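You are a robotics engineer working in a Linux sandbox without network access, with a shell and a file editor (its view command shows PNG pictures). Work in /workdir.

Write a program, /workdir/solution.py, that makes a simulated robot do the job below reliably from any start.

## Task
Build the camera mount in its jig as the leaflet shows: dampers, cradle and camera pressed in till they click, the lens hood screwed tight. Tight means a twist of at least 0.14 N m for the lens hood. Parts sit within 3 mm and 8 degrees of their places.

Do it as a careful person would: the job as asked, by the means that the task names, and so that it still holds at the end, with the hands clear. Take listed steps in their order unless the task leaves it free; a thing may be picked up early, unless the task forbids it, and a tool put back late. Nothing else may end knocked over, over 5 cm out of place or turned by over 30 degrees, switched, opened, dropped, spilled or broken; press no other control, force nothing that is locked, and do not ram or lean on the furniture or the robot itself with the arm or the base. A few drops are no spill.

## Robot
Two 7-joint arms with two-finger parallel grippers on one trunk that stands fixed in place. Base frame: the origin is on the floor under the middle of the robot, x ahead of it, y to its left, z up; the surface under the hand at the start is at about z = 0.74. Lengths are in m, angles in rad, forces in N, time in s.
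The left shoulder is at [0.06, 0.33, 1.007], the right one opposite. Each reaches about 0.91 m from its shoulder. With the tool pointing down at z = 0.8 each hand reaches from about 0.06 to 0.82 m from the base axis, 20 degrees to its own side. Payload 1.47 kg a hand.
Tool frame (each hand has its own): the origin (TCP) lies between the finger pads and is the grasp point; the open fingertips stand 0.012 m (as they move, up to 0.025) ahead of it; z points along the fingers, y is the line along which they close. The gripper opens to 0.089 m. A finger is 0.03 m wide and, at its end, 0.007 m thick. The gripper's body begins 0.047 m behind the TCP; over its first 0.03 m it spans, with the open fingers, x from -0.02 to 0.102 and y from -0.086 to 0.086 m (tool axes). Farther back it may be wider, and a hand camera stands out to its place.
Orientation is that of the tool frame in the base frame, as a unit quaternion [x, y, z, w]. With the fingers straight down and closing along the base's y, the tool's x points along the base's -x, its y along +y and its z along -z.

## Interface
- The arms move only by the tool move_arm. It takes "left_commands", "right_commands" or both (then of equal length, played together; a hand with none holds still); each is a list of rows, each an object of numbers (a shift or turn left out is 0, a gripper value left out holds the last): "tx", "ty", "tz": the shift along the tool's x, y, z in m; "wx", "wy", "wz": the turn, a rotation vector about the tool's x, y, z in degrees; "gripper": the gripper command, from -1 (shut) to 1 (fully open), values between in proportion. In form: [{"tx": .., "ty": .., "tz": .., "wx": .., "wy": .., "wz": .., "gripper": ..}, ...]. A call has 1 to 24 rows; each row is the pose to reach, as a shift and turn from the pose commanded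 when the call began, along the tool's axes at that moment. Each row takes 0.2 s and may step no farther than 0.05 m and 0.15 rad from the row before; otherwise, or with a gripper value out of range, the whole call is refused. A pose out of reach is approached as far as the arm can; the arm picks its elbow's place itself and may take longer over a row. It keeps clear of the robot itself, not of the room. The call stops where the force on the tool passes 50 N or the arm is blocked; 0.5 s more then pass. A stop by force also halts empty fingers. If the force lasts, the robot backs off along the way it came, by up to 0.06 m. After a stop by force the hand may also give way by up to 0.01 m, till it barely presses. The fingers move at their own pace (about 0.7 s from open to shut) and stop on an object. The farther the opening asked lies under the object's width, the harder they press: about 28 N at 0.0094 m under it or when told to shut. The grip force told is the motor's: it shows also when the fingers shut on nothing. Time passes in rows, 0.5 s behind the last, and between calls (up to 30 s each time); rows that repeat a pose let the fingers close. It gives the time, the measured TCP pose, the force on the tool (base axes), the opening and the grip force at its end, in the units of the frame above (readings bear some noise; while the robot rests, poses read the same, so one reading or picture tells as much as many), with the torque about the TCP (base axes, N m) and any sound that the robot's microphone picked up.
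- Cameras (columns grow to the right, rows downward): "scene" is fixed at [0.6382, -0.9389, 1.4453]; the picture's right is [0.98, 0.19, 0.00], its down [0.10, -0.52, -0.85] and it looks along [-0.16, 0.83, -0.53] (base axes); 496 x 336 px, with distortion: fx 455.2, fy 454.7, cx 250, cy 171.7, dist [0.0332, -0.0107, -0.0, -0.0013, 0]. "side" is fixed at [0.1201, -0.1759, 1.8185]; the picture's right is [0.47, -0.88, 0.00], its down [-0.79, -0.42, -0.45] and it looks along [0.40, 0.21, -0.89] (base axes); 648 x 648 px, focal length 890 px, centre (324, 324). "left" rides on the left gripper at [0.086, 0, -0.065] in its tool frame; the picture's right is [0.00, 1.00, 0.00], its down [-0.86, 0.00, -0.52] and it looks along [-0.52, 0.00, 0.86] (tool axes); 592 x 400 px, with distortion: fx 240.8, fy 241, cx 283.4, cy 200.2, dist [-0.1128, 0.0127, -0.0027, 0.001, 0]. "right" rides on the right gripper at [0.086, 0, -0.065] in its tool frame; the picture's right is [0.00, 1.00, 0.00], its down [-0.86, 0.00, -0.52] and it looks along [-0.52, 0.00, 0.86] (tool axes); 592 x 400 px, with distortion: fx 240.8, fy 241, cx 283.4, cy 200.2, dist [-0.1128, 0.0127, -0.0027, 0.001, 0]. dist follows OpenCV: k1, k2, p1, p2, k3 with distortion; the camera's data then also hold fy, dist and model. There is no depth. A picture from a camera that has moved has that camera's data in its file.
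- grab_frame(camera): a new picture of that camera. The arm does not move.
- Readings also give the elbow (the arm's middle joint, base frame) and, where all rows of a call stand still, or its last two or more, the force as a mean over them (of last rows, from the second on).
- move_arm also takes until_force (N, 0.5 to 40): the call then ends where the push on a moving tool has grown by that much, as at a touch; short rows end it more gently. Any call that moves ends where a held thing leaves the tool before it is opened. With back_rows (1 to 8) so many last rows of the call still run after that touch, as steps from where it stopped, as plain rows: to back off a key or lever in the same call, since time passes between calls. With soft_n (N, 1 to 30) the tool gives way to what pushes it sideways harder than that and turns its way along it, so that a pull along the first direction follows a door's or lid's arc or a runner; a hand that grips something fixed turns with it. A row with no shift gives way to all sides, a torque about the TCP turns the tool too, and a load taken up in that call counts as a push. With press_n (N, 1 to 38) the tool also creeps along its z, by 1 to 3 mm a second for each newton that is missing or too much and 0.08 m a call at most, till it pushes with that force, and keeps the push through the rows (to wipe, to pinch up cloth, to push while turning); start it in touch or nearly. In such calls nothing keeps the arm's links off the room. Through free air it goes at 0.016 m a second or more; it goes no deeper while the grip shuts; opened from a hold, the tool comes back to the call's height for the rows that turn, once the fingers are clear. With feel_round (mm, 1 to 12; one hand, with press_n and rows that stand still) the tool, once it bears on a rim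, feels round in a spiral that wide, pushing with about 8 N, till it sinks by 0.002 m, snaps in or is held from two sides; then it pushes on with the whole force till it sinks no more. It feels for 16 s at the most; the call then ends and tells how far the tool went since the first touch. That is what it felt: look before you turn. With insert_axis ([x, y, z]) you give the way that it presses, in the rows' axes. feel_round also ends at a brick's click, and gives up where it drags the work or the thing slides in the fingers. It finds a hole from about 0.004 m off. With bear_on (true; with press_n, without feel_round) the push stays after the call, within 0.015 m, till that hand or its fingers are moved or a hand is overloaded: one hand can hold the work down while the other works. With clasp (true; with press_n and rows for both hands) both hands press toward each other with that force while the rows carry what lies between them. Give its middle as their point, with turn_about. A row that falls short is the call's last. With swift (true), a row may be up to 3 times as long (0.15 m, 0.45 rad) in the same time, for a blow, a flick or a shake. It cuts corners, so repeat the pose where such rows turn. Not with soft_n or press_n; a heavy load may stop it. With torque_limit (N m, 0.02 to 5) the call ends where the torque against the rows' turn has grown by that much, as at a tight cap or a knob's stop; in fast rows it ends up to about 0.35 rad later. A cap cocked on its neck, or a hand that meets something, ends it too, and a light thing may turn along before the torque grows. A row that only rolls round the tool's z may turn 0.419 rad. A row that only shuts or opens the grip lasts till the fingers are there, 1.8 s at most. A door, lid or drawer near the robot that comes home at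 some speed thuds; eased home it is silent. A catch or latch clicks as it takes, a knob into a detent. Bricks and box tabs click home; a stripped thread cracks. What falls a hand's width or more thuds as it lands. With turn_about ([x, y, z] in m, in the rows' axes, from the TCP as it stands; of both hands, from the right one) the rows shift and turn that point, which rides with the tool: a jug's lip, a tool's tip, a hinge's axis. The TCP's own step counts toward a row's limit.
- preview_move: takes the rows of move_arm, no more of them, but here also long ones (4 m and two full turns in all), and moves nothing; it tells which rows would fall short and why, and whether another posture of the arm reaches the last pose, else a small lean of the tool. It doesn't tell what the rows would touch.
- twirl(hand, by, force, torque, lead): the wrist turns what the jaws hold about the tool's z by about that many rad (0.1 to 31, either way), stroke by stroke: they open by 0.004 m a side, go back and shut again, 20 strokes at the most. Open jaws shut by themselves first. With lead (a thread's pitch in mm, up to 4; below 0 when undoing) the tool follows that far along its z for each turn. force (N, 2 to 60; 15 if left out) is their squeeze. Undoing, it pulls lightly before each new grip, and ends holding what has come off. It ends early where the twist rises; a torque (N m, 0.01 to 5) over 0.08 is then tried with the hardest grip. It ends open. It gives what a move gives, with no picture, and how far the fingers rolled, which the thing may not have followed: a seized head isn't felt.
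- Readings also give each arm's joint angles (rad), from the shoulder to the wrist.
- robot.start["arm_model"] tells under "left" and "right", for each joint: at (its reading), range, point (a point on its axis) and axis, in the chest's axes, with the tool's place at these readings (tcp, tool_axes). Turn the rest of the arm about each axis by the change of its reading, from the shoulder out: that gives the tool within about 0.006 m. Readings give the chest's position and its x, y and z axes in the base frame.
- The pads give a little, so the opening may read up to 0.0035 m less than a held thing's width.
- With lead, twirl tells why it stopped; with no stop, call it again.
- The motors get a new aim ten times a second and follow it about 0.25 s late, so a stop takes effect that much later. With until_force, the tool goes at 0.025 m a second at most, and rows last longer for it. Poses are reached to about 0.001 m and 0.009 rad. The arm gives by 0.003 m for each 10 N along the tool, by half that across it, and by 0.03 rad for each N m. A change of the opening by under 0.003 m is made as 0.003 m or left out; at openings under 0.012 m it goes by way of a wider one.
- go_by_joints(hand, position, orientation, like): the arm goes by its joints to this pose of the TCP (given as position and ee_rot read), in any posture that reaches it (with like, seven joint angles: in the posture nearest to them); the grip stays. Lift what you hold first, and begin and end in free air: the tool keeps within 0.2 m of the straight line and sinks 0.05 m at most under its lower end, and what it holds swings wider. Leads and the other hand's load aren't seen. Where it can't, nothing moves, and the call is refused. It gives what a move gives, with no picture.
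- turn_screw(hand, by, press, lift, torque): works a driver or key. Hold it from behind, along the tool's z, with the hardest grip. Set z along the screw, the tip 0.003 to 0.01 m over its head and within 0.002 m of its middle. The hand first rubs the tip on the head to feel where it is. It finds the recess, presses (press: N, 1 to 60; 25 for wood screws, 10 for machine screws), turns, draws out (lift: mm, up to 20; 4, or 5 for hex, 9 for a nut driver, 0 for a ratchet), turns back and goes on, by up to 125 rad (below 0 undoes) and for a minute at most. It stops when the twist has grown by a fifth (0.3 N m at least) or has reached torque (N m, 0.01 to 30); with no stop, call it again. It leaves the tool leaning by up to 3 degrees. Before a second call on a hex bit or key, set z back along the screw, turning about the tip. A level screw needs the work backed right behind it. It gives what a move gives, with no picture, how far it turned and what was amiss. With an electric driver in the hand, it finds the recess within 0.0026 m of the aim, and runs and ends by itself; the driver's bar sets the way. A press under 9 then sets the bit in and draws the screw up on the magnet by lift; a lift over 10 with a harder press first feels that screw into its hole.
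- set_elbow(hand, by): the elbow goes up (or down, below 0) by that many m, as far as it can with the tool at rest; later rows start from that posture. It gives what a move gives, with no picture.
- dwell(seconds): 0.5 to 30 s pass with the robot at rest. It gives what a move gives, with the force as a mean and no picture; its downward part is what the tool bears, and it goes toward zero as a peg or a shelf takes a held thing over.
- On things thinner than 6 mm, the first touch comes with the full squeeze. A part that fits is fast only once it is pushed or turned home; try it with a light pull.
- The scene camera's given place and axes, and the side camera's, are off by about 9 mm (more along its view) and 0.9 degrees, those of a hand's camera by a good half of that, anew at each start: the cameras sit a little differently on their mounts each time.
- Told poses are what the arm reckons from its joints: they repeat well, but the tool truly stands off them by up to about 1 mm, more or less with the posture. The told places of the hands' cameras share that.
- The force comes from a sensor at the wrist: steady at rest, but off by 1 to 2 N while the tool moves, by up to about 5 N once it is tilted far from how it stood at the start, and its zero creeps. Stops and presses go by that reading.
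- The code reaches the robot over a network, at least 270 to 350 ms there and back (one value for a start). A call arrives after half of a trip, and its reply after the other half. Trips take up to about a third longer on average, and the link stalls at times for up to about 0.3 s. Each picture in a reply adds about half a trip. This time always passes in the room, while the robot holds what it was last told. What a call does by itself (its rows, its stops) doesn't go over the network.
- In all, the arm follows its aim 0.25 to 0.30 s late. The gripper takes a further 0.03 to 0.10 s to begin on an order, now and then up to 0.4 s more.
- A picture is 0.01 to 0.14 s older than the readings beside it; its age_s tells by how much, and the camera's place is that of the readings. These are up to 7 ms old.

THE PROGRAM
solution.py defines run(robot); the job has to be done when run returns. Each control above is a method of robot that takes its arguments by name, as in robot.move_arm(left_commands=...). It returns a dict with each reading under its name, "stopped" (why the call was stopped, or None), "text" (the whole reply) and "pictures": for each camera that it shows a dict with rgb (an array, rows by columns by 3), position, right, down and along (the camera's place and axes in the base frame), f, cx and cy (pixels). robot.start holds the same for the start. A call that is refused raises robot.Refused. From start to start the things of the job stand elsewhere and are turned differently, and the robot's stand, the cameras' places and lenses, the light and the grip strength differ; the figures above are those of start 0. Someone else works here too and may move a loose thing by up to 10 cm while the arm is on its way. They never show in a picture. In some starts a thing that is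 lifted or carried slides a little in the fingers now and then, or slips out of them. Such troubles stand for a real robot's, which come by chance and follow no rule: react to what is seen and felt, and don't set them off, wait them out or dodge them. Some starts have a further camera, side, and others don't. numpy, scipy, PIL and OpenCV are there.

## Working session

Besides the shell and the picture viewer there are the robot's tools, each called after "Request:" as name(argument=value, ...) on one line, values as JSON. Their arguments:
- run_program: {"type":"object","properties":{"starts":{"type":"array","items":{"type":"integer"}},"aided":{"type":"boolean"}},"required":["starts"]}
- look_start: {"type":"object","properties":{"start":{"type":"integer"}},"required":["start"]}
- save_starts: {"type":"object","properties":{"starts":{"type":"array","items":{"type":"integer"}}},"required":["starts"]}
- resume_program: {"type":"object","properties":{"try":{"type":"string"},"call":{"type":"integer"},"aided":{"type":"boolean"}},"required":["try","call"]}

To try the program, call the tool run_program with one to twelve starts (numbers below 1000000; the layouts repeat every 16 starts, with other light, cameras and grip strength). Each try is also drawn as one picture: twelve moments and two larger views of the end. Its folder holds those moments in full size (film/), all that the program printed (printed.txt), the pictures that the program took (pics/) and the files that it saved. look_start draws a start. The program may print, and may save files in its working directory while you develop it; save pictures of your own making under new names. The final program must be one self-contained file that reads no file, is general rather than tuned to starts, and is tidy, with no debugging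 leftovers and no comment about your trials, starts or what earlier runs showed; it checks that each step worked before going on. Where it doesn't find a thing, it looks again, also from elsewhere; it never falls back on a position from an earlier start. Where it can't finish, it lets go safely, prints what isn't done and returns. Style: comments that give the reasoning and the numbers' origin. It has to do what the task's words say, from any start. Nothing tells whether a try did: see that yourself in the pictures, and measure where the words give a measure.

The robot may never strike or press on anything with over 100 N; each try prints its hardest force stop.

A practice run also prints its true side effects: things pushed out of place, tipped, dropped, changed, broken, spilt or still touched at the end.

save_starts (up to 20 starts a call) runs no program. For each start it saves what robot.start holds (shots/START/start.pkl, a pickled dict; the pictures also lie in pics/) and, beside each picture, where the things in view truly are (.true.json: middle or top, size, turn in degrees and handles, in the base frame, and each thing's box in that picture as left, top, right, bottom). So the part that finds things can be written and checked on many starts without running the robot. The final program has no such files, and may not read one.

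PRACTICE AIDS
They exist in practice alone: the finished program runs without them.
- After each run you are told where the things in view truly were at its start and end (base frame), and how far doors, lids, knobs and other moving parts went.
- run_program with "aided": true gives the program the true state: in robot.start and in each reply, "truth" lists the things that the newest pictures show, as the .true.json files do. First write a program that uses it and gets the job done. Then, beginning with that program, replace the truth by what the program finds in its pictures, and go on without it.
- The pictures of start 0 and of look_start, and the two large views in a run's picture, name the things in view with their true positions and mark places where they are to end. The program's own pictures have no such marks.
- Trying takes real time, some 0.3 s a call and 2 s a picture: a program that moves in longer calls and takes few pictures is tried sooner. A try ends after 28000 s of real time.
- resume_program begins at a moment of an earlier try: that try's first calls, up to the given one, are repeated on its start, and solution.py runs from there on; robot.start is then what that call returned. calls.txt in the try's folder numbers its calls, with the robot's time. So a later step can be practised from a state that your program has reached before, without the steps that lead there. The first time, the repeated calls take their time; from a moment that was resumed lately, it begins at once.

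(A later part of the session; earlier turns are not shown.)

```bash
cd /workdir; sed -n 561,1080p solution.py
```

```text
    Each layer is (map's name, pieces, pieces that hide them).  `spread` is how far off T may
    be: three shifts (mm) and three turns (degrees) about `axes`; edges are sought `reach`
    pixels far.  With `calibrate`, the camera's place on the hand is fitted too, helped by
    the fingertips' outlines.  Returns the pose and the share of the outline that lies
    within a pixel of an edge.
    """
    arm, mount = views[0].arm, views[0].arm.mount
    # After the pose: the blur's pull on all edges (pixels), the mount, the fingers' play (pixels).
    sigma = np.r_[np.multiply(spread[:3], MM), np.radians(spread[3:]), 0.2, [6 * MM] * 3, [0.01] * 3, 2.0]
    x = np.zeros(14 if calibrate else 7)

    def placed(x):
        change = x * sigma[:len(x)]
        if calibrate:
            arm.mount = mount @ pose(change[7:10], rot(change[10:13]))
        return pose(T[:3, 3] + axes @ change[:3], rot(axes @ change[3:6]) @ T[:3, :3])

    def misses(x):
        P, result = placed(x), []
        for view, on_model, points, found, normals in marks:
            pixels = view.project(apply(P, points) if on_model else points)
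            if not on_model:
                pixels[:, 0] += np.sign(pixels[:, 0] - view.centre[0]) * x[13] * sigma[13]
            result.append(((pixels - found) * normals).sum(1) + x[6] * sigma[6])
        return np.concatenate(result)

    for span in (reach, reach * 0.7, reach * 0.4 + 1, 2.5, 2):      # ever nearer, as the model closes in
        P, marks, total = placed(x), [], 0
        for view in views:
            outlines = [(True, name, moved(P, pieces), moved(P, hiding) + view.fingers)
                        for name, pieces, hiding in layers]
            if calibrate and span <= 6:
                # Rounded off, the fingertips show 1.4 mm shorter and 1.3 mm farther apart than their blocks.
                hand = moved(view.tool @ pose([0, 0, -1.4 * MM]), fingers(view.gap + 1.3 * MM))
                outlines.append((False, "dark", hand[:2], hand[2:]))
            for on_model, name, pieces, hiding in outlines:
                points, pixels, normals = view.outline(pieces, hiding)
                offset, slope = view.edges(name, pixels, normals, span)
                found, clear = pixels + offset[:, None] * normals, slope > 0.04     # twice the grain's
                points = apply(inv(P), points) if on_model else points
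                marks.append((view, on_model, points[clear], found[clear], normals[clear]))
                total += len(points)
        for _ in range(3):
            r = misses(x)
            if len(r) < 6:
                return placed(0 * x), 0.0
            J = np.array([(misses(x + 1e-3 * step) - r) / 1e-3 for step in np.eye(len(x))]).T
            # Neighbouring points err alike: a view counts as 20 readings good to 0.3 pixels.
            weight = 20 * len(views) / len(r) / 0.3 ** 2 / (1 + (r / (0.5 * span)) ** 2) ** 2
            x = x - np.linalg.solve(J.T @ (J * weight[:, None]) + np.eye(len(x)), J.T @ (weight * r) + x)
    return placed(x), float((np.abs(misses(x)) < 1).sum() / total)


# ---------------------------------------------------------------- the table

# The table is charted as far as the hands reach, and 0.2 m beyond for the leaflet.
CELL = 2 * MM
GRID = np.stack(np.meshgrid(np.arange(0.27, 1.13, CELL), np.arange(-0.56, 0.56, CELL), indexing="ij"), -1)


def cell_of(points):
    index = np.round((np.asarray(points)[..., :2] - GRID[0, 0]) / CELL).astype(int)
    return np.clip(index, 0, np.array(GRID.shape[:2]) - 1)


def paint(chart, piece, value):
    return cv2.fillConvexPoly(chart, cv2.convexHull(cell_of(piece)[:, ::-1].astype(np.int32)), value)


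def charts(views, images, unseen, height, cells=GRID):
    """One image of each view laid on a level plane, masked where that view shows nothing of use."""
    points, layers = np.dstack([cells, np.full(cells.shape[:2], height)]), []
    for view, image, blind in zip(views, images, unseen):
        pixels = view.project(points)
        layers.append(np.ma.array(view.sample(image, pixels, 0),
                                  mask=~view.inside(pixels) | view.sample(view.hand | blind, pixels, 0)))
    return np.ma.stack(layers)


class Table:
    """How high things stand over the table, and what room that leaves a hand."""

    MARGINS = (2, 4, 6, 9, 12)          # mm

    def __init__(self):
        self.level = 0.74               # the nominal height, till the plate is measured
        self.top = np.ones(GRID.shape[:2], bool)                # where the table is
        self.loose = np.zeros(GRID.shape[:2], np.float32)       # heights in mm, from pictures
        self.set_solids([])

    def chart(self, views, name, height, hiding=()):
        """The mean of a map over the views, laid on the plane at that height over the table."""
        return charts(views, [view.maps[name] for view in views], [view.mask(hiding, 4) for view in views],
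                      self.level + height).mean(0)

    def find_top(self, views):
        """The table top is what the largest stretch of its colour spans."""
        bare = ndimage.binary_opening((self.chart(views, "pale", 0) < 0.5).filled(False), iterations=3)
        labels, count = ndimage.label(bare)
        if not count:
            raise Setback("the table was not found")
        largest = labels == 1 + np.bincount(labels.ravel())[1:].argmax()
        self.top = ndimage.binary_erosion(paint(np.zeros_like(self.loose), GRID[largest], 1))

    def find_rectangle(self, views, name, height, hiding, inner, outer, yaws):
        """The pose at which a map is highest within `inner` against the rest of `outer`.

        Both rectangles are given as (from x, to x, half y).  A true match stands out by 0.5 or more.
        """
        image = np.clip(self.chart(views, name, height, hiding).filled(0), 0, 1) * self.top
        n = int(np.hypot(np.abs(outer[:2]).max(), outer[2]) / CELL)
        offsets, found, best = np.moveaxis(np.mgrid[-n:n + 1, -n:n + 1], 0, -1) * CELL, None, 0.35
        for yaw in yaws:
            x, y = np.moveaxis(offsets @ about("z", yaw)[:2, :2], -1, 0)
            core, whole = ((x > a) & (x < b) & (np.abs(y) < half) for a, b, half in (inner, outer))
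            rim = whole & ~core
            match = cv2.filter2D(image, -1, core / core.sum() - rim / rim.sum(), borderType=cv2.BORDER_CONSTANT)
            if match.max() > best:
                spot = GRID.reshape(-1, 2)[match.argmax()]
                found, best = pose(np.r_[spot, self.level + height], about("z", yaw)), match.max()
        if found is None:
            raise Setback("the leaflet or the plate was not found")
        return found

    def set_solids(self, pieces):
        """Enter the things whose shape and place are known."""
        self.solid = np.zeros_like(self.loose)
        for piece in sorted(pieces, key=lambda piece: piece[:, 2].max()):
            paint(self.solid, piece, (piece[:, 2].max() - self.level) / MM)
        self.swell()

    def swell(self):
        self.heights = np.maximum(self.loose, self.solid)
        swollen = [cv2.dilate(self.heights, disc(margin * MM / CELL + 0.5)) for margin in self.MARGINS]
        self.swollen = [np.where(h > 0, self.level + (h + margin) * MM, 0) for h, margin in zip(swollen, self.MARGINS)]

    def note(self, views, known, centre=None, without=()):
        """Carve the loose things' heights from views: a spot is taken if all see a thing there that may be so tall.

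        One view can only clear a spot, and where the `known` solids hide it from all, it stays
        as it was.  `without` is the part to be picked; what it stands on ends under it.
        """
        window = np.s_[:, :] if centre is None else tuple(np.s_[max(i - 90, 0):i + 90] for i in cell_of(centre))
        unseen = [view.mask(known, 3) for view in views]
        images = [np.where(view.mask(without, 4), 99, view.tallest(self.level)) for view in views]
        old, new = self.loose[window], 0
        for height in (3, 13, 18, 26, 33, 40, 46, 52):  # just under the things' tops, and in between
            tall = charts(views, images, unseen, self.level + height * MM, GRID[window])
            taken = ((tall.min(0) >= height) & (tall.min(0) < 99)).filled(True)
            witnesses = (tall < 99).filled(False).sum(0)
            new = np.where(taken & ((witnesses > 1) | (old > height)), height + 1, new)
        self.loose[window] = ndimage.grey_opening(new, size=(2, 2))
        if without:
            corners = np.vstack(without)
            under = cv2.dilate(paint(np.zeros_like(self.loose), corners, 1), disc(1)) > 0
            self.loose[under] = np.minimum(self.loose[under], max(0, (corners[:, 2].min() - self.level) // MM))
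        self.swell()

    def enter(self, pieces):
        """Enter a loose part that was put, or left, at a known place."""
        corners = np.vstack(pieces)
        paint(self.loose, corners, (corners[:, 2].max() - self.level) / MM)
        self.swell()

    def room(self, points):
        """The margin in mm (12 at most) that points keep from all things; 0 if under 2, or if they touch the table."""
        if points[:, 2].min() < self.level + 1.2 * MM:
            return 0
        index, room = tuple(cell_of(points).T), 0
        for margin, tops in zip(self.MARGINS, self.swollen):
            if (points[:, 2] < tops[index]).any():
                break
            room = margin
        return room

    def clearance(self):
        """For each cell, how far off the nearest thing or edge is."""
        return ndimage.distance_transform_edt(self.top & (self.heights == 0)) * CELL

    def bulky_things(self):
        """The middles of the loose things that are over 30 mm tall and, unlike a damper, as broad."""
        labels, count = ndimage.label(ndimage.binary_opening(self.loose > 30, disc(0.014 / CELL)))
        return [np.r_[GRID[labels == i + 1].mean(0), self.level + 0.02] for i in range(count)]


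# ---------------------------------------------------------------- the parts

@dataclass(eq=False)
class Grasp:
    tool: np.ndarray                    # the tool's pose in the part's frame
    gap: float                          # what the shut fingers read
    opening: float
    cost: float
    use: str                            # "fit": it can be fitted so; "pass": handed over; "shift": only moved


def grasp(R, height, gap, slack, cost, use, across=0.0, depth=0.0):
    """A grasp with the part's axis at `height` lying `depth` behind the fingertips and `across` off their middle.

    R is the tool's orientation; the fingers open `slack` wider than the part.  All in mm.
    """
    on_pads = [across * MM, 0, fingertip(gap * MM) - depth * MM]
    return Grasp(pose(UP * height * MM - R @ on_pads, R), gap * MM, (gap + slack) * MM, cost, use)


def side_grasps(height, *ways):
    """Grasps from above on a part that has fallen on its side, for (yaw, gap) pairs."""
    return [grasp(attitude(yaw, side * (90 + tilt)), height, gap, 14, 10 + abs(tilt) / 10, "shift", 0, 8)
            for yaw, gap in ways for side in (1, -1) for tilt in (0, 20, -20, 38, 60)]


def foot_grasps(yaw, height, gap, offsets=(0,)):
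    """Grasps on a part that stands on its head, from which the other hand takes it by its top."""
    middle = [grasp(attitude(yaw, 180 + pitch), height - corner_drop(pitch), gap, 14, abs(pitch) / 5, "pass")
              for pitch in (0, 15, -15, 30, -30)]
    return [replace(each, tool=shifted(each.tool, [x * MM, 0, 0])) for each in middle for x in offsets]


def corner_drop(pitch):
    """How much lower (mm) than its middle the corner of a pitched fingertip, 30 mm wide, lies."""
    return 15 * abs(np.sin(np.radians(pitch)))


@dataclass(eq=False)
class Kind:
    name: str
    colour: str                         # the map in which it is sought
    area: tuple                         # least and most of that colour which it shows, mm2
    patch: float                        # height of that patch's middle in the part's frame, mm
    layers: list                        # for fit()
    solid: list
    turn: int                           # it is the same when turned about its z by this
    rests: list                         # orientations to try in a fit
    grasps: list
    sure: float                         # a fit with a smaller share of its outline on edges is not it
    seats: list                         # its places in the plate's frame
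    lead_in: float                      # how far over its seat it first meets its counterpart
    push: float                         # the most that it is pushed with: half again what it takes to click
    fallen: "Kind" = None               # the same part fallen over, if that takes other rests or layers

    @property
    def turns(self):
        return [pose(rotation=about("z", yaw)) for yaw in range(0, 360, self.turn)]

    def posed(self, upward):
        """The description that suits the part when its axis has that upward component."""
        return self.fallen if self.fallen and upward < 0.5 else self


def tilted(degrees, step, axes="y"):
    """Orientations with that tilt, at every `step` of yaw."""
    return [about("z", yaw) @ about(axis, degrees)
            for axis in axes for yaw in range(0, 360 if degrees % 180 else 180, step)]


UPTURNED = about("x", 180)


# A standing damper is held by its upper stem with the fingertips 2 mm over the collar, which then
# takes the push.  A lying one is held by the ball, 9.5 mm off the pads' middle so that the stem
# stands free for the other hand; where that leaves no room, anyhow, to lay it in the open first.
DAMPER_GRASPS = (
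    [grasp(attitude(0, pitch), COLLAR + 2 + 6.4 * np.tan(np.radians(abs(pitch))), 7, 17, abs(pitch) / 8, "fit")
     for pitch in (0, 10, -10, 20, -20, 30, -30)]
    + [grasp(attitude(0, side * 90 + tilt), BALL, 17.8, 12, cost, "pass" if across > 0 else "shift",
             side * across, depth)
       for side in (1, -1) for across in (9.5, 0, -9.5)
       for tilt, depth, cost in ((0, 6, 0), (0, 3.5, 3), (12, 4, 3), (-12, 4, 3), (25, 4, 5), (-25, 4, 5))]
    + [grasp(attitude(0, 90) @ about("z", 90), 0, 39, 12, cost, "shift", across, depth)
       for across in (0, 9.5, -9.5) for depth, cost in ((6, 6), (3.5, 9))])
# The cradle is held across its pocket, the fingertips 2 mm over the flange.  Held along it, the
# fingers would be in the way of the dampers' stems, so that is only good for moving it.
# Upturned, it is held by one end of its flange, which leaves the middle to the other hand.
CRADLE_GRASPS = ([grasp(attitude(yaw, pitch), -1.5 + corner_drop(pitch), gap, 13, abs(pitch) / 4 + yaw / 30,
                        "shift" if yaw or abs(pitch) > 16 else "fit")
                  for yaw, gap in ((0, 45.1), (90, 63.1)) for pitch in (0, 8, -8, 16, -16, 25, -25)]
                 + foot_grasps(0, 2, 57.1, (37, -37)))
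# The camera is held across its body, the fingertips 6 mm over where the cradle's walls will be.
CAMERA_GRASPS = ([grasp(attitude(yaw, pitch), -10 + corner_drop(pitch), gap, 14, abs(pitch) / 6 + yaw / 90, "fit")
                  for yaw, gap in ((0, 40), (90, 58)) for pitch in (0, 10, -10, 20, -20, 30, -30, 38, -38, 45, -45)]
                 + side_grasps(-9, (0, 40), (90, 58)) + foot_grasps(90, -10, 58))
# The hood is held with the fingertips 3.5 mm over the table.
HOOD_GRASPS = ([grasp(attitude(0, pitch), -5.5 + corner_drop(pitch), 40.4, 14, abs(pitch) / 5, "fit")
                for pitch in (0, 12, -12, 22, -22, 32, -32)]
               + side_grasps(0, (0, 39.6)) + foot_grasps(0, 5.5, 40.4))


def seats(height, spots=((0, 0),)):
    return [pose(np.array([x, y, height]) * MM) for x, y in spots]


# The plate's holes lie 86 by 38 mm apart.  The seats' heights are those of the parts' middles when
# they are stacked as the leaflet shows; the hood's is on top of its thread, 2.4 mm over its end.
DAMPERS = Kind("damper", "blue", (130, 700), BALL, [("blue", DAMPER, [])], DAMPER, 15,
               tilted(0, 180) + tilted(90, 30), DAMPER_GRASPS, 0.75,
               seats(12, itertools.product((43, -43), (19, -19))), 8 * MM, 25)
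CRADLES = Kind("cradle", "red", (2500, 9000), -3.5, [("red", CRADLE, [])], CRADLE, 180,
               tilted(0, 15), CRADLE_GRASPS, 0.7, seats(25.5), 13 * MM, 36)
CAMERAS = Kind("camera", "dark", (550, 2000), 18,
               [("dark", LENS, []), ("dark", BARREL, NOSE), ("pale", BODY, BARREL + NOSE),
                ("light", BODY_TOP, BARREL + NOSE)], BODY + BARREL + NOSE, 180,
               tilted(0, 15), CAMERA_GRASPS, 0.5, seats(48), 10 * MM, 35)
HOODS = Kind("lens hood", "orange", (300, 2000), 0, [("orange", HOOD, [])], HOOD, 15,
             tilted(0, 180), HOOD_GRASPS, 0.6, seats(81), 2 * MM, 3)
CRADLES.fallen = replace(CRADLES, rests=tilted(180, 15))
# At 133 degrees the camera rests on a short edge and the rim of its lens.
CAMERAS.fallen = replace(CAMERAS, patch=-9, rests=tilted(90, 20, "xy") + tilted(133, 20) + tilted(180, 20),
                         layers=[("pale", BODY, BARREL + NOSE)])
HOODS.fallen = replace(HOODS, rests=tilted(90, 30) + [UPTURNED])
KINDS = (DAMPERS, CRADLES, CAMERAS, HOODS)      # in the leaflet's order


def patches(kind, view, level, known):
    """Lines of sight to the patches of a kind's colour and size that show whole and are no known thing."""
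    mask = (view.maps[kind.colour] > (0.72 if kind is CAMERAS else 0.4)).astype(np.uint8)
    if kind is CAMERAS:                 # bridge the bright ring round the lens; drop holes and the plate's rim
        mask[np.abs(view.maps["warmth"]) > 0.35] = 0
        pixel = view.pixel(level + 30 * MM)
        mask = cv2.morphologyEx(mask, cv2.MORPH_CLOSE, disc(2.5 / pixel + 1))
        mask = cv2.morphologyEx(mask, cv2.MORPH_OPEN, disc(8 / pixel))
    _, labels, stats, _ = cv2.connectedComponentsWithStats(mask)
    cut = set(labels[view.hand]) | set(labels[[0, -1]].ravel()) | set(labels[:, [0, -1]].ravel())
    rays = []
    for label in set(np.flatnonzero(stats[:, cv2.CC_STAT_AREA] > 15)) - cut - {0}:
        rim = cv2.convexHull(np.argwhere(labels == label)[:, ::-1].astype(np.int32))[:, 0]
        sight = view.rays(rim)
        if len(rim) < 3 or sight[:, 2].max() > -0.2:
            continue
        moments = cv2.moments(((level + 20 * MM - view.eye[2]) * sight[:, :2] / sight[:, 2:] / MM).astype(np.float32))
        if not moments["m00"]:
            continue
        ray = unit(np.array([moments["m10"] / moments["m00"] * MM, moments["m01"] / moments["m00"] * MM,
                             level + 20 * MM - view.eye[2]]))
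        area = moments["m00"] * -ray[2]
        if kind.area[0] < area < kind.area[1] * 1.6 and not view.covers(known, view.eye + ray * 0.1):
            rays.append(ray)
    return rays


def sightings(kind, views, level, known):
    """The points in which lines of sight to a kind's patches meet, those that most views agree on first."""
    lines = [(view.eye, ray) for view in views for ray in patches(kind, view, level, known)]
    tolerance = (3 + np.sqrt(kind.area[0]) / 5) * MM    # a larger patch's middle shifts more with the view
    found = []
    while len(lines) > 1:
        eyes, rays = (np.array(column) for column in zip(*lines))
        across = np.eye(3) - rays[:, :, None] * rays[:, None]
        options = []
        for i, j in itertools.combinations(range(len(lines)), 2):
            if angle(rays[i], rays[j]) > 10 and np.linalg.norm(eyes[i] - eyes[j]) > 0.02:
                point = np.linalg.solve(across[i] + across[j], across[i] @ eyes[i] + across[j] @ eyes[j])
                agree = np.linalg.norm(np.einsum("nij,nj->ni", across, point - eyes), axis=1) < tolerance
                if agree[i] and agree[j] and -0.01 < point[2] - level < 0.13:
                    options.append((agree.sum() - (point[2] - level), agree))    # of equals, the lower one
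        if not options:
            break
        agree = max(options, key=lambda option: option[0])[1]
        found.append(np.linalg.solve(across[agree].sum(0), np.einsum("nij,nj->i", across[agree], eyes[agree])))
        lines = [line for line, used in zip(lines, agree) if not used]
    return found


def lowest(kind, P):
    return min(apply(P, piece)[:, 2].min() for piece in kind.solid)


def on_table(kind, spot, R, level):
    return pose(np.r_[spot[:2], level - lowest(kind, pose(rotation=R))], R)


def measure(kind, views, point, level):
    """The pose of the part whose patch lies at `point`, or None if it has not the part's shape.

    It is taken to lie flat on the table unless a freer fit, which has more ways to err, is clearly better.
    """
    def best_fit(guesses, spread):
        best = None, 0
        for guess in guesses:
            if best[1] < 0.95:
                tried = fit(kind.layers, views, guess, spread, reach=14 if kind is CRADLES else 8)
                best = max(best, tried, key=lambda result: result[1])
        return best

    # A line of sight tells the place to about 6 mm; the rests lie up to 30 degrees apart.
    guesses = [pose(point - R[:, 2] * kind.patch * MM, R) for R in kind.rests]
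    P, share = best_fit([on_table(kind, guess[:3, 3], guess[:3, :3], level) for guess in guesses],
                        (6, 6, 0.5, 0.01, 0.01, 15))
    if share < 0.85:
        free, free_share = best_fit(guesses, (6, 6, 5, 6, 6, 15))
        if free_share > share + 0.15 or share < kind.sure:
            P, share = free, free_share
    if share < kind.sure or not face_up(kind, views, P):
        return kind.fallen and measure(kind.fallen, views, point, level)
    if kind is CAMERAS.fallen and P[2, 2] > -0.5:
        return barrel_end(views, P)
    return way_up(views, P) if kind is HOODS else P


def black(views, points):
    """Whether the points show darker than a shadow does, in all views."""
    return all(np.median(view.sample(view.maps["dark"], view.project(points))) > 0.75 for view in views)


def face_up(kind, views, P):
    """Whether a camera shows its lens, or a cradle the walls of its pocket.

    Along a wall the red steps by 15 % or more within 2 mm; on the plain underside by 3 % at most.
    """
    if kind is CRADLES:
        pocket = apply(P, np.moveaxis(np.mgrid[-33:34:2, -24:25:2, :1], 0, -1)[:, :, 0] * MM)
        reds = [view.sample(view.maps["red"], view.project(pocket)) for view in views]
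        return any(np.abs(np.diff(np.median(red, axis))).max() > 0.07 * np.median(red)
                   for red in reds for axis in (0, 1))
    return kind is not CAMERAS or black(views, apply(P, LENS[0] * [0.6, 0.6, 1]))


def barrel_end(views, P):
    """A lying camera's pose with its black barrel at the right end of the body; None if neither end has one."""
    return next((guess for guess in (P, P @ pose((0, 0, -18 * MM), UPTURNED))
                 if black(views, apply(guess, [UP * 17 * MM]) + UP * 17 * MM)), None)


def way_up(views, P):
    """A hood's pose with its mouth at the right end: inside, that shows a radius of 17.4 mm, its foot 16.3."""
    P = P if P[2, 2] > 0 else P @ pose(rotation=UPTURNED)
    beyond = []
    for view in views:
        _, pixels, normals = view.outline(moved(P, [lathed((16.8, 9))]), view.fingers)
        beyond += list(view.edges("dark", pixels, normals, 3)[0])
    return P if sum(beyond) >= 0 else P @ pose(rotation=UPTURNED)


# ---------------------------------------------------------------- getting about

CLEAR = 62 * MM                         # over the table; the tallest loose thing, the camera, has 52 mm


@dataclass(eq=False)
class Hold:
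    """An arm's grasp on a part at `place`: in the base frame while planning, in the tool frame once held."""
    arm: Arm
    kind: Kind
    grasp: Grasp
    place: np.ndarray
    cost: float = 0.0
    seat: np.ndarray = None

    @property
    def tool(self):
        return self.place @ self.grasp.tool


def cheapest(holds):
    return min(filter(None, holds), key=lambda hold: hold.cost, default=None)


def way_out(T):
    """The steepest direction in which the pads slide along a part's sides."""
    return unit(UP - T[:3, 1] * T[2, 1])


def flat_distance(a, b):
    return np.linalg.norm(a[:2] - b[:2])


class Bench:
    """The arms at the table: what is known to stand there, and how they get about and look."""

    def __init__(self, robot):
        self.arms = {name: Arm(robot, name) for name in SIDE}
        self.refused = robot.Refused
        self.table = Table()
        self.leaflet = self.plate = None
        self.jig = None                 # the plate's pose at the calibration
        self.measured_by = None         # the arm in whose reckoning the plate's pose is; they differ by 1 mm
        self.fitted = []                # (kind, seat) of the parts that are in
        self.leads = None               # for each kind, where loose parts were seen; None if that is out of date
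        self.screwed, self.tight = 0, False             # the lens hood's turn so far (rad), and its state
        self.setbacks = 0

    def built(self, kinds=KINDS):
        """The fitted parts' pieces, in the plate's frame."""
        return [piece for kind, seat in self.fitted if kind in kinds for piece in moved(seat, kind.solid)]

    def open_seats(self, kind):
        return [seat for seat in kind.seats if not any(seat is taken for _, taken in self.fitted)]

    def known(self):
        return moved(self.leaflet, LEAFLET) + moved(self.plate, JIG + self.built())

    def update_table(self, leaflet_error=4):
        self.table.set_solids(moved(self.leaflet, leaflet_steps(leaflet_error)) + moved(self.plate, JIG + self.built()))

    # -- travel

    def body(self, arm):
        """Points all over a hand and its load, in the tool frame."""
        points = hand_skin(round(arm.gap / MM))
        if arm.load:
            points = np.vstack([points, apply(arm.load.place, skin(arm.load.kind.solid, 4 * MM))])
        return points

    def passable(self, arm, stops, room):
        """Whether straight legs between the stops stay in reach and keep as much room as their ends have.

        Of an arm that has strayed from its easy postures it is only asked that it ends in one.
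        """
        roll, strayed = arm.joints[6], arm.posture(stops[0]) is None
        for A, B in zip(stops, stops[1:]):
            if np.allclose(A, B):
                continue
            q, turn, needed = arm.posture(B), arm.turn_between(A, roll, B), min(room(A), room(B))
            n = 4 * int(1 + max(np.linalg.norm(B[:3, 3] - A[:3, 3]) / 0.06, abs(turn) / 30))
            path = [between(A, B, turn, i / n) for i in range(1, n + 1)]
            if any(room(T) < needed for T in path[:-1]):
                return False
            if not strayed and any(arm.posture(T) is None for T in path[3::4]):
                return False
            roll = roll if q is None else q[6]
        return arm.posture(stops[-1]) is not None
```

```bash
cd /workdir; sed -n 1081,1420p solution.py
```

```text
    def travel(self, arm, goal):
        """Up, over and down to a pose; higher or nearer to the robot where the straight way isn't free."""
        body = self.body(arm)

        def room(T):
            return min(self.table.room(apply(T, body)), 9)

        def raised(T, height, back=0.0):
            rise = max(0, self.table.level + height - apply(T, body)[:, 2].min())
            return shifted(T, [-np.clip(T[0, 3] - 0.42, 0, back), 0, rise])

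        def above(T):                   # nothing overhangs, so straight up is always free
            options = [shifted(raised(T, CLEAR), UP * rise) for rise in np.arange(0, 0.08, 0.01)]
            options.sort(key=lambda T: -room(T))
            return next((T for T in options if arm.posture(T) is not None), raised(T, CLEAR))

        start = arm.tool
        first, last = above(start), above(goal)
        for needed, height, back in itertools.product((9, 2), (CLEAR, 0.09, 0.13, 0.18, 0.3), (0, 0.05, 0.12, 0.25)):
            stops = [first, raised(first, height, back), raised(last, height, back), last]
            if min(room(stops[1]), room(stops[2])) >= needed and self.passable(arm, stops, room):
                break
        else:
            raise Setback(f"the {arm.name} hand has no free way")
        for previous, stop in zip([start] + stops, stops + [goal]):
            if not np.allclose(previous, stop, atol=0.3 * MM):
                arm.line(stop)
            if stop is stops[2]:
                arm.lift_elbow()

    def park(self, arm):
        """Out to its own side, high over the table, with the elbow up again."""
        if not arm.parked:
            goal = pose((0.42, arm.side * 0.66, 1.08), attitude(180 + arm.side * 40))
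            # By its joints the tool may stray 0.2 m, so first it has to be well off the leaflet and the table.
            if arm.tool[2, 3] < self.table.level + 0.2 or arm.tool[0, 3] > 0.55:
                self.travel(arm, goal)
            arm.by_joints(goal)
            arm.parked = True

    def use(self, arm):
        """Make way for an arm by parking the other."""
        self.park(self.arms[OTHER[arm.name]])
        return arm

    # -- looking

    def can_look(self, arm, T, target):
        """Whether a pose is in reach and clear of all things, and nothing tall stands in its line of sight."""
        points = apply(T, np.vstack([self.body(arm), hand_skin(round(FULL_GAP / MM))]))
        sight = np.linspace(target, (T @ arm.mount)[:3, 3], 30)[6:]
        return (points[:, 2].min() > self.table.level + CLEAR - 5 * MM and self.table.room(points) >= 12
                and self.table.room(sight[sight[:, 2] > self.table.level + CLEAR]) > 0 and arm.posture(T) is not None)

    def look_from(self, arm, poses):
        views = []
        for T in poses:
            self.travel(self.use(arm), T)
            if arm.gap < 0.08:
                arm.grip(FULL_GAP)                      # open fingers hide the least
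            views.append(arm.look())
        return views

    def peek(self, target, arms=None, again=0):
        """Two close pictures of a spot, 0.12 m apart and as steep as can be; other ones after each setback."""
        turns = np.roll((0, -30, 30, -60, 60), -self.setbacks - again).tolist() + [-90, 90, -130, 130]
        for arm in arms or sorted(self.arms.values(), key=lambda arm: flat_distance(arm.shoulder, target)):
            for (pitch, distance, above), turn in itertools.product(
                    ((12, 0.18, 12), (25, 0.18, 12), (35, 0.18, 16), (15, 0.23, 12), (40, 0.24, 20)), turns):
                yaw = 180 + arm.bearing(pose(target)) + turn
                poses = [arm.viewpoint(target, yaw, pitch, distance, above, aside) for aside in (-0.06, 0.06)]
                if all(self.can_look(arm, T, target) for T in poses):
                    return self.look_from(arm, poses)
        return []

    def survey(self):
        """Four pictures with each hand from 0.43 m up, well over the leaflet; other ones after each setback.

        They show each spot that a hand can reach at least twice, unhidden by the fingers.
        """
        views, shift = [], wrap(self.setbacks, 3) * 0.04
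        aims = ((0.55, 0.3, 30), (0.38, 0.26, 18), (0.36, 0.06, 15), (0.58, 0.06, 34))          # x, y and pitch
        for arm in self.arms.values():
            views += self.look_from(arm, [arm.viewpoint(np.array([x + shift / 2, arm.side * y + shift, 0.74]),
                                                        180 + 300 * shift, pitch, 0.43, 0) for x, y, pitch in aims])
        return views

    def sighted(self, kind, views):
        """Where views show loose parts of a kind; first those that fell onto the jig, since they are in the way."""
        floor = np.where(self.table.solid > 0, self.table.solid + 2.5, 12 if kind is CAMERAS else -6) * MM
        floor[~self.table.top] = np.inf
        points = [point for point in sightings(kind, views, self.table.level, moved(self.leaflet, LEAFLET))
                  if point[2] > self.table.level + floor[tuple(cell_of(point))]]
        return sorted(points, key=lambda point: self.table.solid[tuple(cell_of(point))] == 0)

    def take_stock(self, views, close=()):
        """Note the loose parts and all things' heights from a survey; closer pictures help to sight the parts."""
        self.leads = {kind: self.sighted(kind, [*views, *close]) for kind in KINDS}
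        self.table.note(views, self.known())
        # A camera that has fallen on its side shows no lens to know it by.
        bulky = sorted(self.table.bulky_things(), key=lambda at: flat_distance(at, self.plate[:3, 3]))
        self.leads[CAMERAS] += bulky[:1]

    def calibrate(self, arm, plate):
        """Fit the camera's place on the hand to five pictures from all round the plate; returns its pose too."""
        target, poses = plate[:3, 3], []
        for turn, first in ((-125, (0, 0.22, 18)), (-70, (20, 0.18, 7)), (0, (30, 0.2, 7)),
                            (60, (-5, 0.2, 12)), (125, (15, 0.19, 2))):
            options = (arm.viewpoint(target, 180 + arm.bearing(plate) + arm.side * turn * share, *how)
                       for share in (1, 0.8, 0.6)
                       for how in (first, (-15, 0.2, 18), (10, 0.2, 7), (20, 0.2, 7), (30, 0.21, 7), (35, 0.23, 16)))
            poses += itertools.islice((T for T in options if self.can_look(arm, T, target)), 1)
        views, share = self.look_from(arm, poses), 0
        # The told place may be 10 mm off, which shows twice from opposite sides: 25 pixels.  So the
        # whole outline is caught first; then only the corners count, which the clamps leave free.
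        for reach, hiding in ((36, []), (8, CLAMPS)) if len(views) > 2 else ():
            plate, share = fit([("dark", PLATE, hiding)], views, plate, (10, 10, 10, 0.01, 0.01, 5),
                               reach=reach, calibrate=True)
        if share < 0.6:
            arm.mount = arm.told_mount
            raise Setback(f"the {arm.name} camera could not be calibrated on the plate")
        return plate, views

    def get_bearings(self):
        """Find the leaflet and the plate, calibrate both cameras, and note where all else lies."""
        for arm in self.arms.values():
            self.park(arm)
        views, table = self.survey(), self.table
        table.find_top(views)
        # The leaflet shows pale for 80 mm and more behind its foot; a row of fixtures has gaps within that.
        leaflet = table.find_rectangle(views, "pale", 0, [], (0, 0.08, 0.21), (-0.02, 0.04, 0.235), range(-45, 46, 3))
        self.leaflet, share = fit([("pale", LEAFLET, [])], views, leaflet, (15, 15, 0.01, 0.01, 0.01, 4), reach=12)
        if share < 0.2:
            raise Setback("the leaflet was not found")
        self.plate = table.find_rectangle(views, "dark", PLATE_HEIGHT, moved(self.leaflet, LEAFLET),
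                                          (-0.061, 0.061, 0.039), (-0.069, 0.069, 0.047), range(0, 180, 5))
        self.update_table(leaflet_error=18)             # till the cameras are calibrated
        heights, close = [], []
        for arm in reversed(self.arms.values()):
            self.plate, pictures = self.calibrate(arm, self.plate)
            heights.append(self.plate[2, 3])
            close += pictures
        self.table.level = np.mean(heights) - PLATE_HEIGHT
        self.leaflet[2, 3] = self.table.level
        self.leaflet = fit([("pale", LEAFLET, [])], views, self.leaflet, (15, 15, 0.01, 0.01, 0.01, 4), reach=8)[0]
        self.update_table()
        self.take_stock(views, close)
        self.jig, self.measured_by = self.plate, arm

    def find(self, kind):
        """The pose of a loose part of that kind, with the things round it entered in the table."""
        leads, followed = self.leads[kind], 0
        while leads:
            lead = leads.pop(0)
            views = self.peek(lead)
            if not views:
                continue
            points = sorted(self.sighted(kind, views), key=lambda point: flat_distance(point, lead))
            for point in [point for point in points[:1] if flat_distance(point, lead) < 0.03] + [lead]:
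                P = measure(kind, views, point, self.table.level)
                if P is not None and not any(np.linalg.norm(P[:3, 3] - (self.plate @ seat)[:3, 3]) < 0.01
                                             for _, seat in self.fitted):
                    self.table.note(views, self.known(), P[:3, 3], moved(P, kind.solid))
                    leads.append(P[:3, 3])              # at the back: after a setback, another comes first
                    return P
            if followed < 3:                            # it may have been moved
                leads[:0] = [point for point in points if flat_distance(point, lead) >= 0.03
                             and all(flat_distance(point, other) > 0.02 for other in leads)][:1]
                followed += 1
        self.leads = None
        raise Setback(f"no loose {kind.name} was where it had been seen")

    def landmarks(self):
        """The layers by which the assembly is measured: the dampers that are in, later the cradle.

        Unlike the dark parts, they can't be taken for a shadow.
        """
        lead = DAMPERS if self.open_seats(CRADLES) else CRADLES
        return [(lead.colour, moved(seat, lead.solid), self.built(KINDS[2:]))
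                for kind, seat in self.fitted if kind is lead]

    def remeasure(self, views):
        """Fit the plate's pose anew, within the 1 mm of play that it has in the jig and the arms' own errors."""
        outline = [("dark", PLATE, CLAMPS + self.built())] if self.open_seats(CRADLES) else []
        plate, share = fit(self.landmarks() + outline, views, self.plate, (1.5, 1.5, 0.5, 0.01, 0.01, 1), reach=5)
        if share < 0.7 or not near(plate, self.jig, 4 * MM, 2):
            return False
        self.plate = plate
        self.update_table()
        return True

    def drift(self, view):
        """How far off its measured place the assembly shows in one picture: the arm's error varies with its posture."""
        if self.landmarks():
            plate, share = fit(self.landmarks(), [view], self.plate, (0.5, 0.5, 0.01, 0.01, 0.01, 0.01), reach=4)
            if share > 0.7 and near(plate, self.plate, 1.5 * MM, 1):
                return (plate - self.plate)[:3, 3]
            if share < 0.2 and not self.open_seats(DAMPERS):        # fewer dampers may all be hidden by the hand
                raise Setback("the assembly is not in its jig")
        return np.zeros(3)

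    def in_seat(self, kind, seat, views):
        """Whether a part is within 5 mm and 10 degrees of its seat; from there a hood centres itself when turned."""
        S = self.plate @ seat
        P, share = fit(kind.layers, views, S, (2, 2, 2, 3, 3, 3), reach=6)
        return share > 0.6 * kind.sure and angle(P[:3, 2], UP) < 10 and np.linalg.norm((P - S)[:3, 3]) < 5 * MM

    def inspect(self, arm):
        """Measure the assembly anew, and see that a part which may be loose is in its seat.

        That is a hood which has had no turn yet.  What clicked is fast unless it was heard to
        pop out, and must not be pulled at: the plate would come out of the jig with it.
        """
        popped = any(each.popped for each in self.arms.values())
        doubted = [(kind, seat) for kind, seat in self.fitted
                   if kind is self.fitted[-1][0] and (popped or kind is HOODS and not self.screwed)]
        target = self.plate[:3, 3] + UP * max([seat[2, 3] / 2 for _, seat in self.fitted], default=0)
        measured, self.measured_by = False, arm
        for again in range(3):
            views = self.peek(target, [arm], again)
            if not views:
                return
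            measured = measured or self.remeasure(views)
            doubted = [(kind, seat) for kind, seat in doubted if not self.in_seat(kind, seat, views)]
            if measured and not doubted:
                break
        for kind, seat in doubted:
            self.vacate(seat)
            self.leads[kind].insert(0, apply(self.plate, seat[:3, 3]))
        if doubted:
            raise Setback(f"the {doubted[0][0].name} is not in its seat")

    def vacate(self, seat):
        self.fitted = [part for part in self.fitted if part[1] is not seat]
        self.screwed, self.tight = 0, False
        self.update_table()


# ---------------------------------------------------------------- the job

class Job(Bench):
    """Choosing grasps, and handling the parts."""

    # -- planning

    def hold(self, arm, kind, grasp, P):
        """The easiest of the ways, alike for the part, in which an arm can have a grasp on it at P.

        Little room costs (10 at 2 mm), and so do fingers that close aslant, since they tend to tip the part.
        """
        hand, options = hand_skin(round(grasp.opening / MM)), []
        for turn in kind.turns:
            T = P @ turn @ grasp.tool
            if angle(T[:3, 2], -UP) < 63 and arm.stretch(T) < 0.72:
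                room = min(self.table.room(apply(shifted(T, rise * way_out(T)), hand)) for rise in (0, 0.02))
                if room:
                    cost = grasp.cost + arm.strain(T) + 20 / room + 12 * abs(T[2, 1])
                    options.append(Hold(arm, kind, grasp, P @ turn, cost))
        lift = np.clip(self.table.level + CLEAR - lowest(kind, P), kind.lead_in + 0.03, CLEAR)
        return next((hold for hold in sorted(options, key=lambda hold: hold.cost)
                     if all(arm.posture(shifted(hold.tool, rise * UP)) is not None for rise in (0, lift))), None)

    def hold_at_seat(self, arm, kind, grasp):
        """The easiest way for an arm to have a grasp on a part that sits in one of the free seats."""
        holds = []
        for seat in self.open_seats(kind):
            hold = self.hold(arm, kind, grasp, self.plate @ seat)
            if hold:
                hold.seat = seat
                holds.append(hold)
        return cheapest(holds)

    def plan(self, kind, P, endings):
        """The best pick of a part at P from which it can be fitted, by that hand or after a hand-over."""
        picks = []
        for arm, grasp in itertools.product(self.arms.values(), kind.grasps):
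            ending = endings.get((arm, grasp))
            if grasp.use == "pass":
                ending = endings[self.arms[OTHER[arm.name]], kind.grasps[0]]
            pick = (ending or grasp.use == "pass") and self.hold(arm, kind, grasp, P)
            if pick:
                pick.cost += ending.cost if ending else 30      # the taker has to stand it on the table first
                picks.append(pick)
        return cheapest(picks)

    def resting_place(self, arm, kind, grasp, endings=None):
        """A hold that sets the part down in the open; with `endings`, so that it can be fitted from there."""
        size = max(np.linalg.norm(piece, axis=1).max() for piece in kind.solid)
        spots = sorted(GRID[::10, ::10][self.table.clearance()[::10, ::10] > size + 0.025],
                       key=lambda spot: flat_distance(spot, np.array([0.5, 0])))        # in easy reach of both hands
        for spot in spots[self.setbacks % 4 * 10:][:60:3]:                              # others after a setback
            holds = [self.hold(arm, kind, grasp, on_table(kind, spot, R, self.table.level))
                     for R in kind.posed(-grasp.tool[2, 2]).rests]
            for hold in sorted(filter(None, holds), key=lambda hold: hold.cost)[:12:3]:
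                if endings is None or self.plan(kind, hold.place, endings):
                    return hold
        return None

    # -- handling

    def sight(self, arm, kind, P, spread):
        """Correct a resting part's pose by one picture."""
        P, share = fit(kind.posed(P[2, 2]).layers, [arm.look()], P, (spread, spread, 0.01, 0.01, 0.01, spread),
                       reach=3 + 2 * spread)
        if share < kind.sure - 0.22:                    # from the fingers' place less of it shows clearly
            raise Setback(f"the {kind.name} is not where it was")
        return P

    def close_in(self, hold):
        """Bring the open fingers round a part, with a look from above and one from there."""
        arm, kind, grasp = hold.arm, hold.kind, hold.grasp
        top = max(self.table.level + CLEAR, max(piece[:, 2].max() for piece in moved(hold.place, kind.solid)) + 0.012)
        out = way_out(hold.tool) * (top - apply(hold.tool, hand_skin(round(grasp.opening / MM)))[:, 2].min())
        self.travel(self.use(arm), shifted(hold.tool, out + UP * 0.005))
        arm.grip(grasp.opening)
        hold.place = self.sight(arm, kind, hold.place, 3)
        arm.settle(shifted(hold.tool, out))
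        if arm.feel(-out, 2.5 * MM):
            raise Setback(f"the fingers met something on the way to the {kind.name}")
        hold.place = self.sight(arm, kind, hold.place, 1)
        arm.settle(hold.tool)

    def seize(self, arm, kind, grasp):
        """Shut the fingers; the gap tells whether they have the part as planned, within the pads' give."""
        arm.grip(0)
        if abs(arm.gap - grasp.gap) > 2.5 * MM:
            raise Setback(f"the fingers missed the {kind.name}")
        arm.load = Hold(arm, kind, grasp, inv(grasp.tool))

    def pick(self, hold):
        kind = hold.kind
        self.close_in(hold)
        self.seize(hold.arm, kind, hold.grasp)
        self.leads[kind] = [lead for lead in self.leads[kind] if flat_distance(lead, hold.place[:3, 3]) > 0.012]
        if kind is CRADLES:
            self.unhook(hold.arm, hold.place)

    def unhook(self, arm, P):
        """Level a cradle that fell with a hole over a stem; aslant it would jam there and lift the plate."""
```

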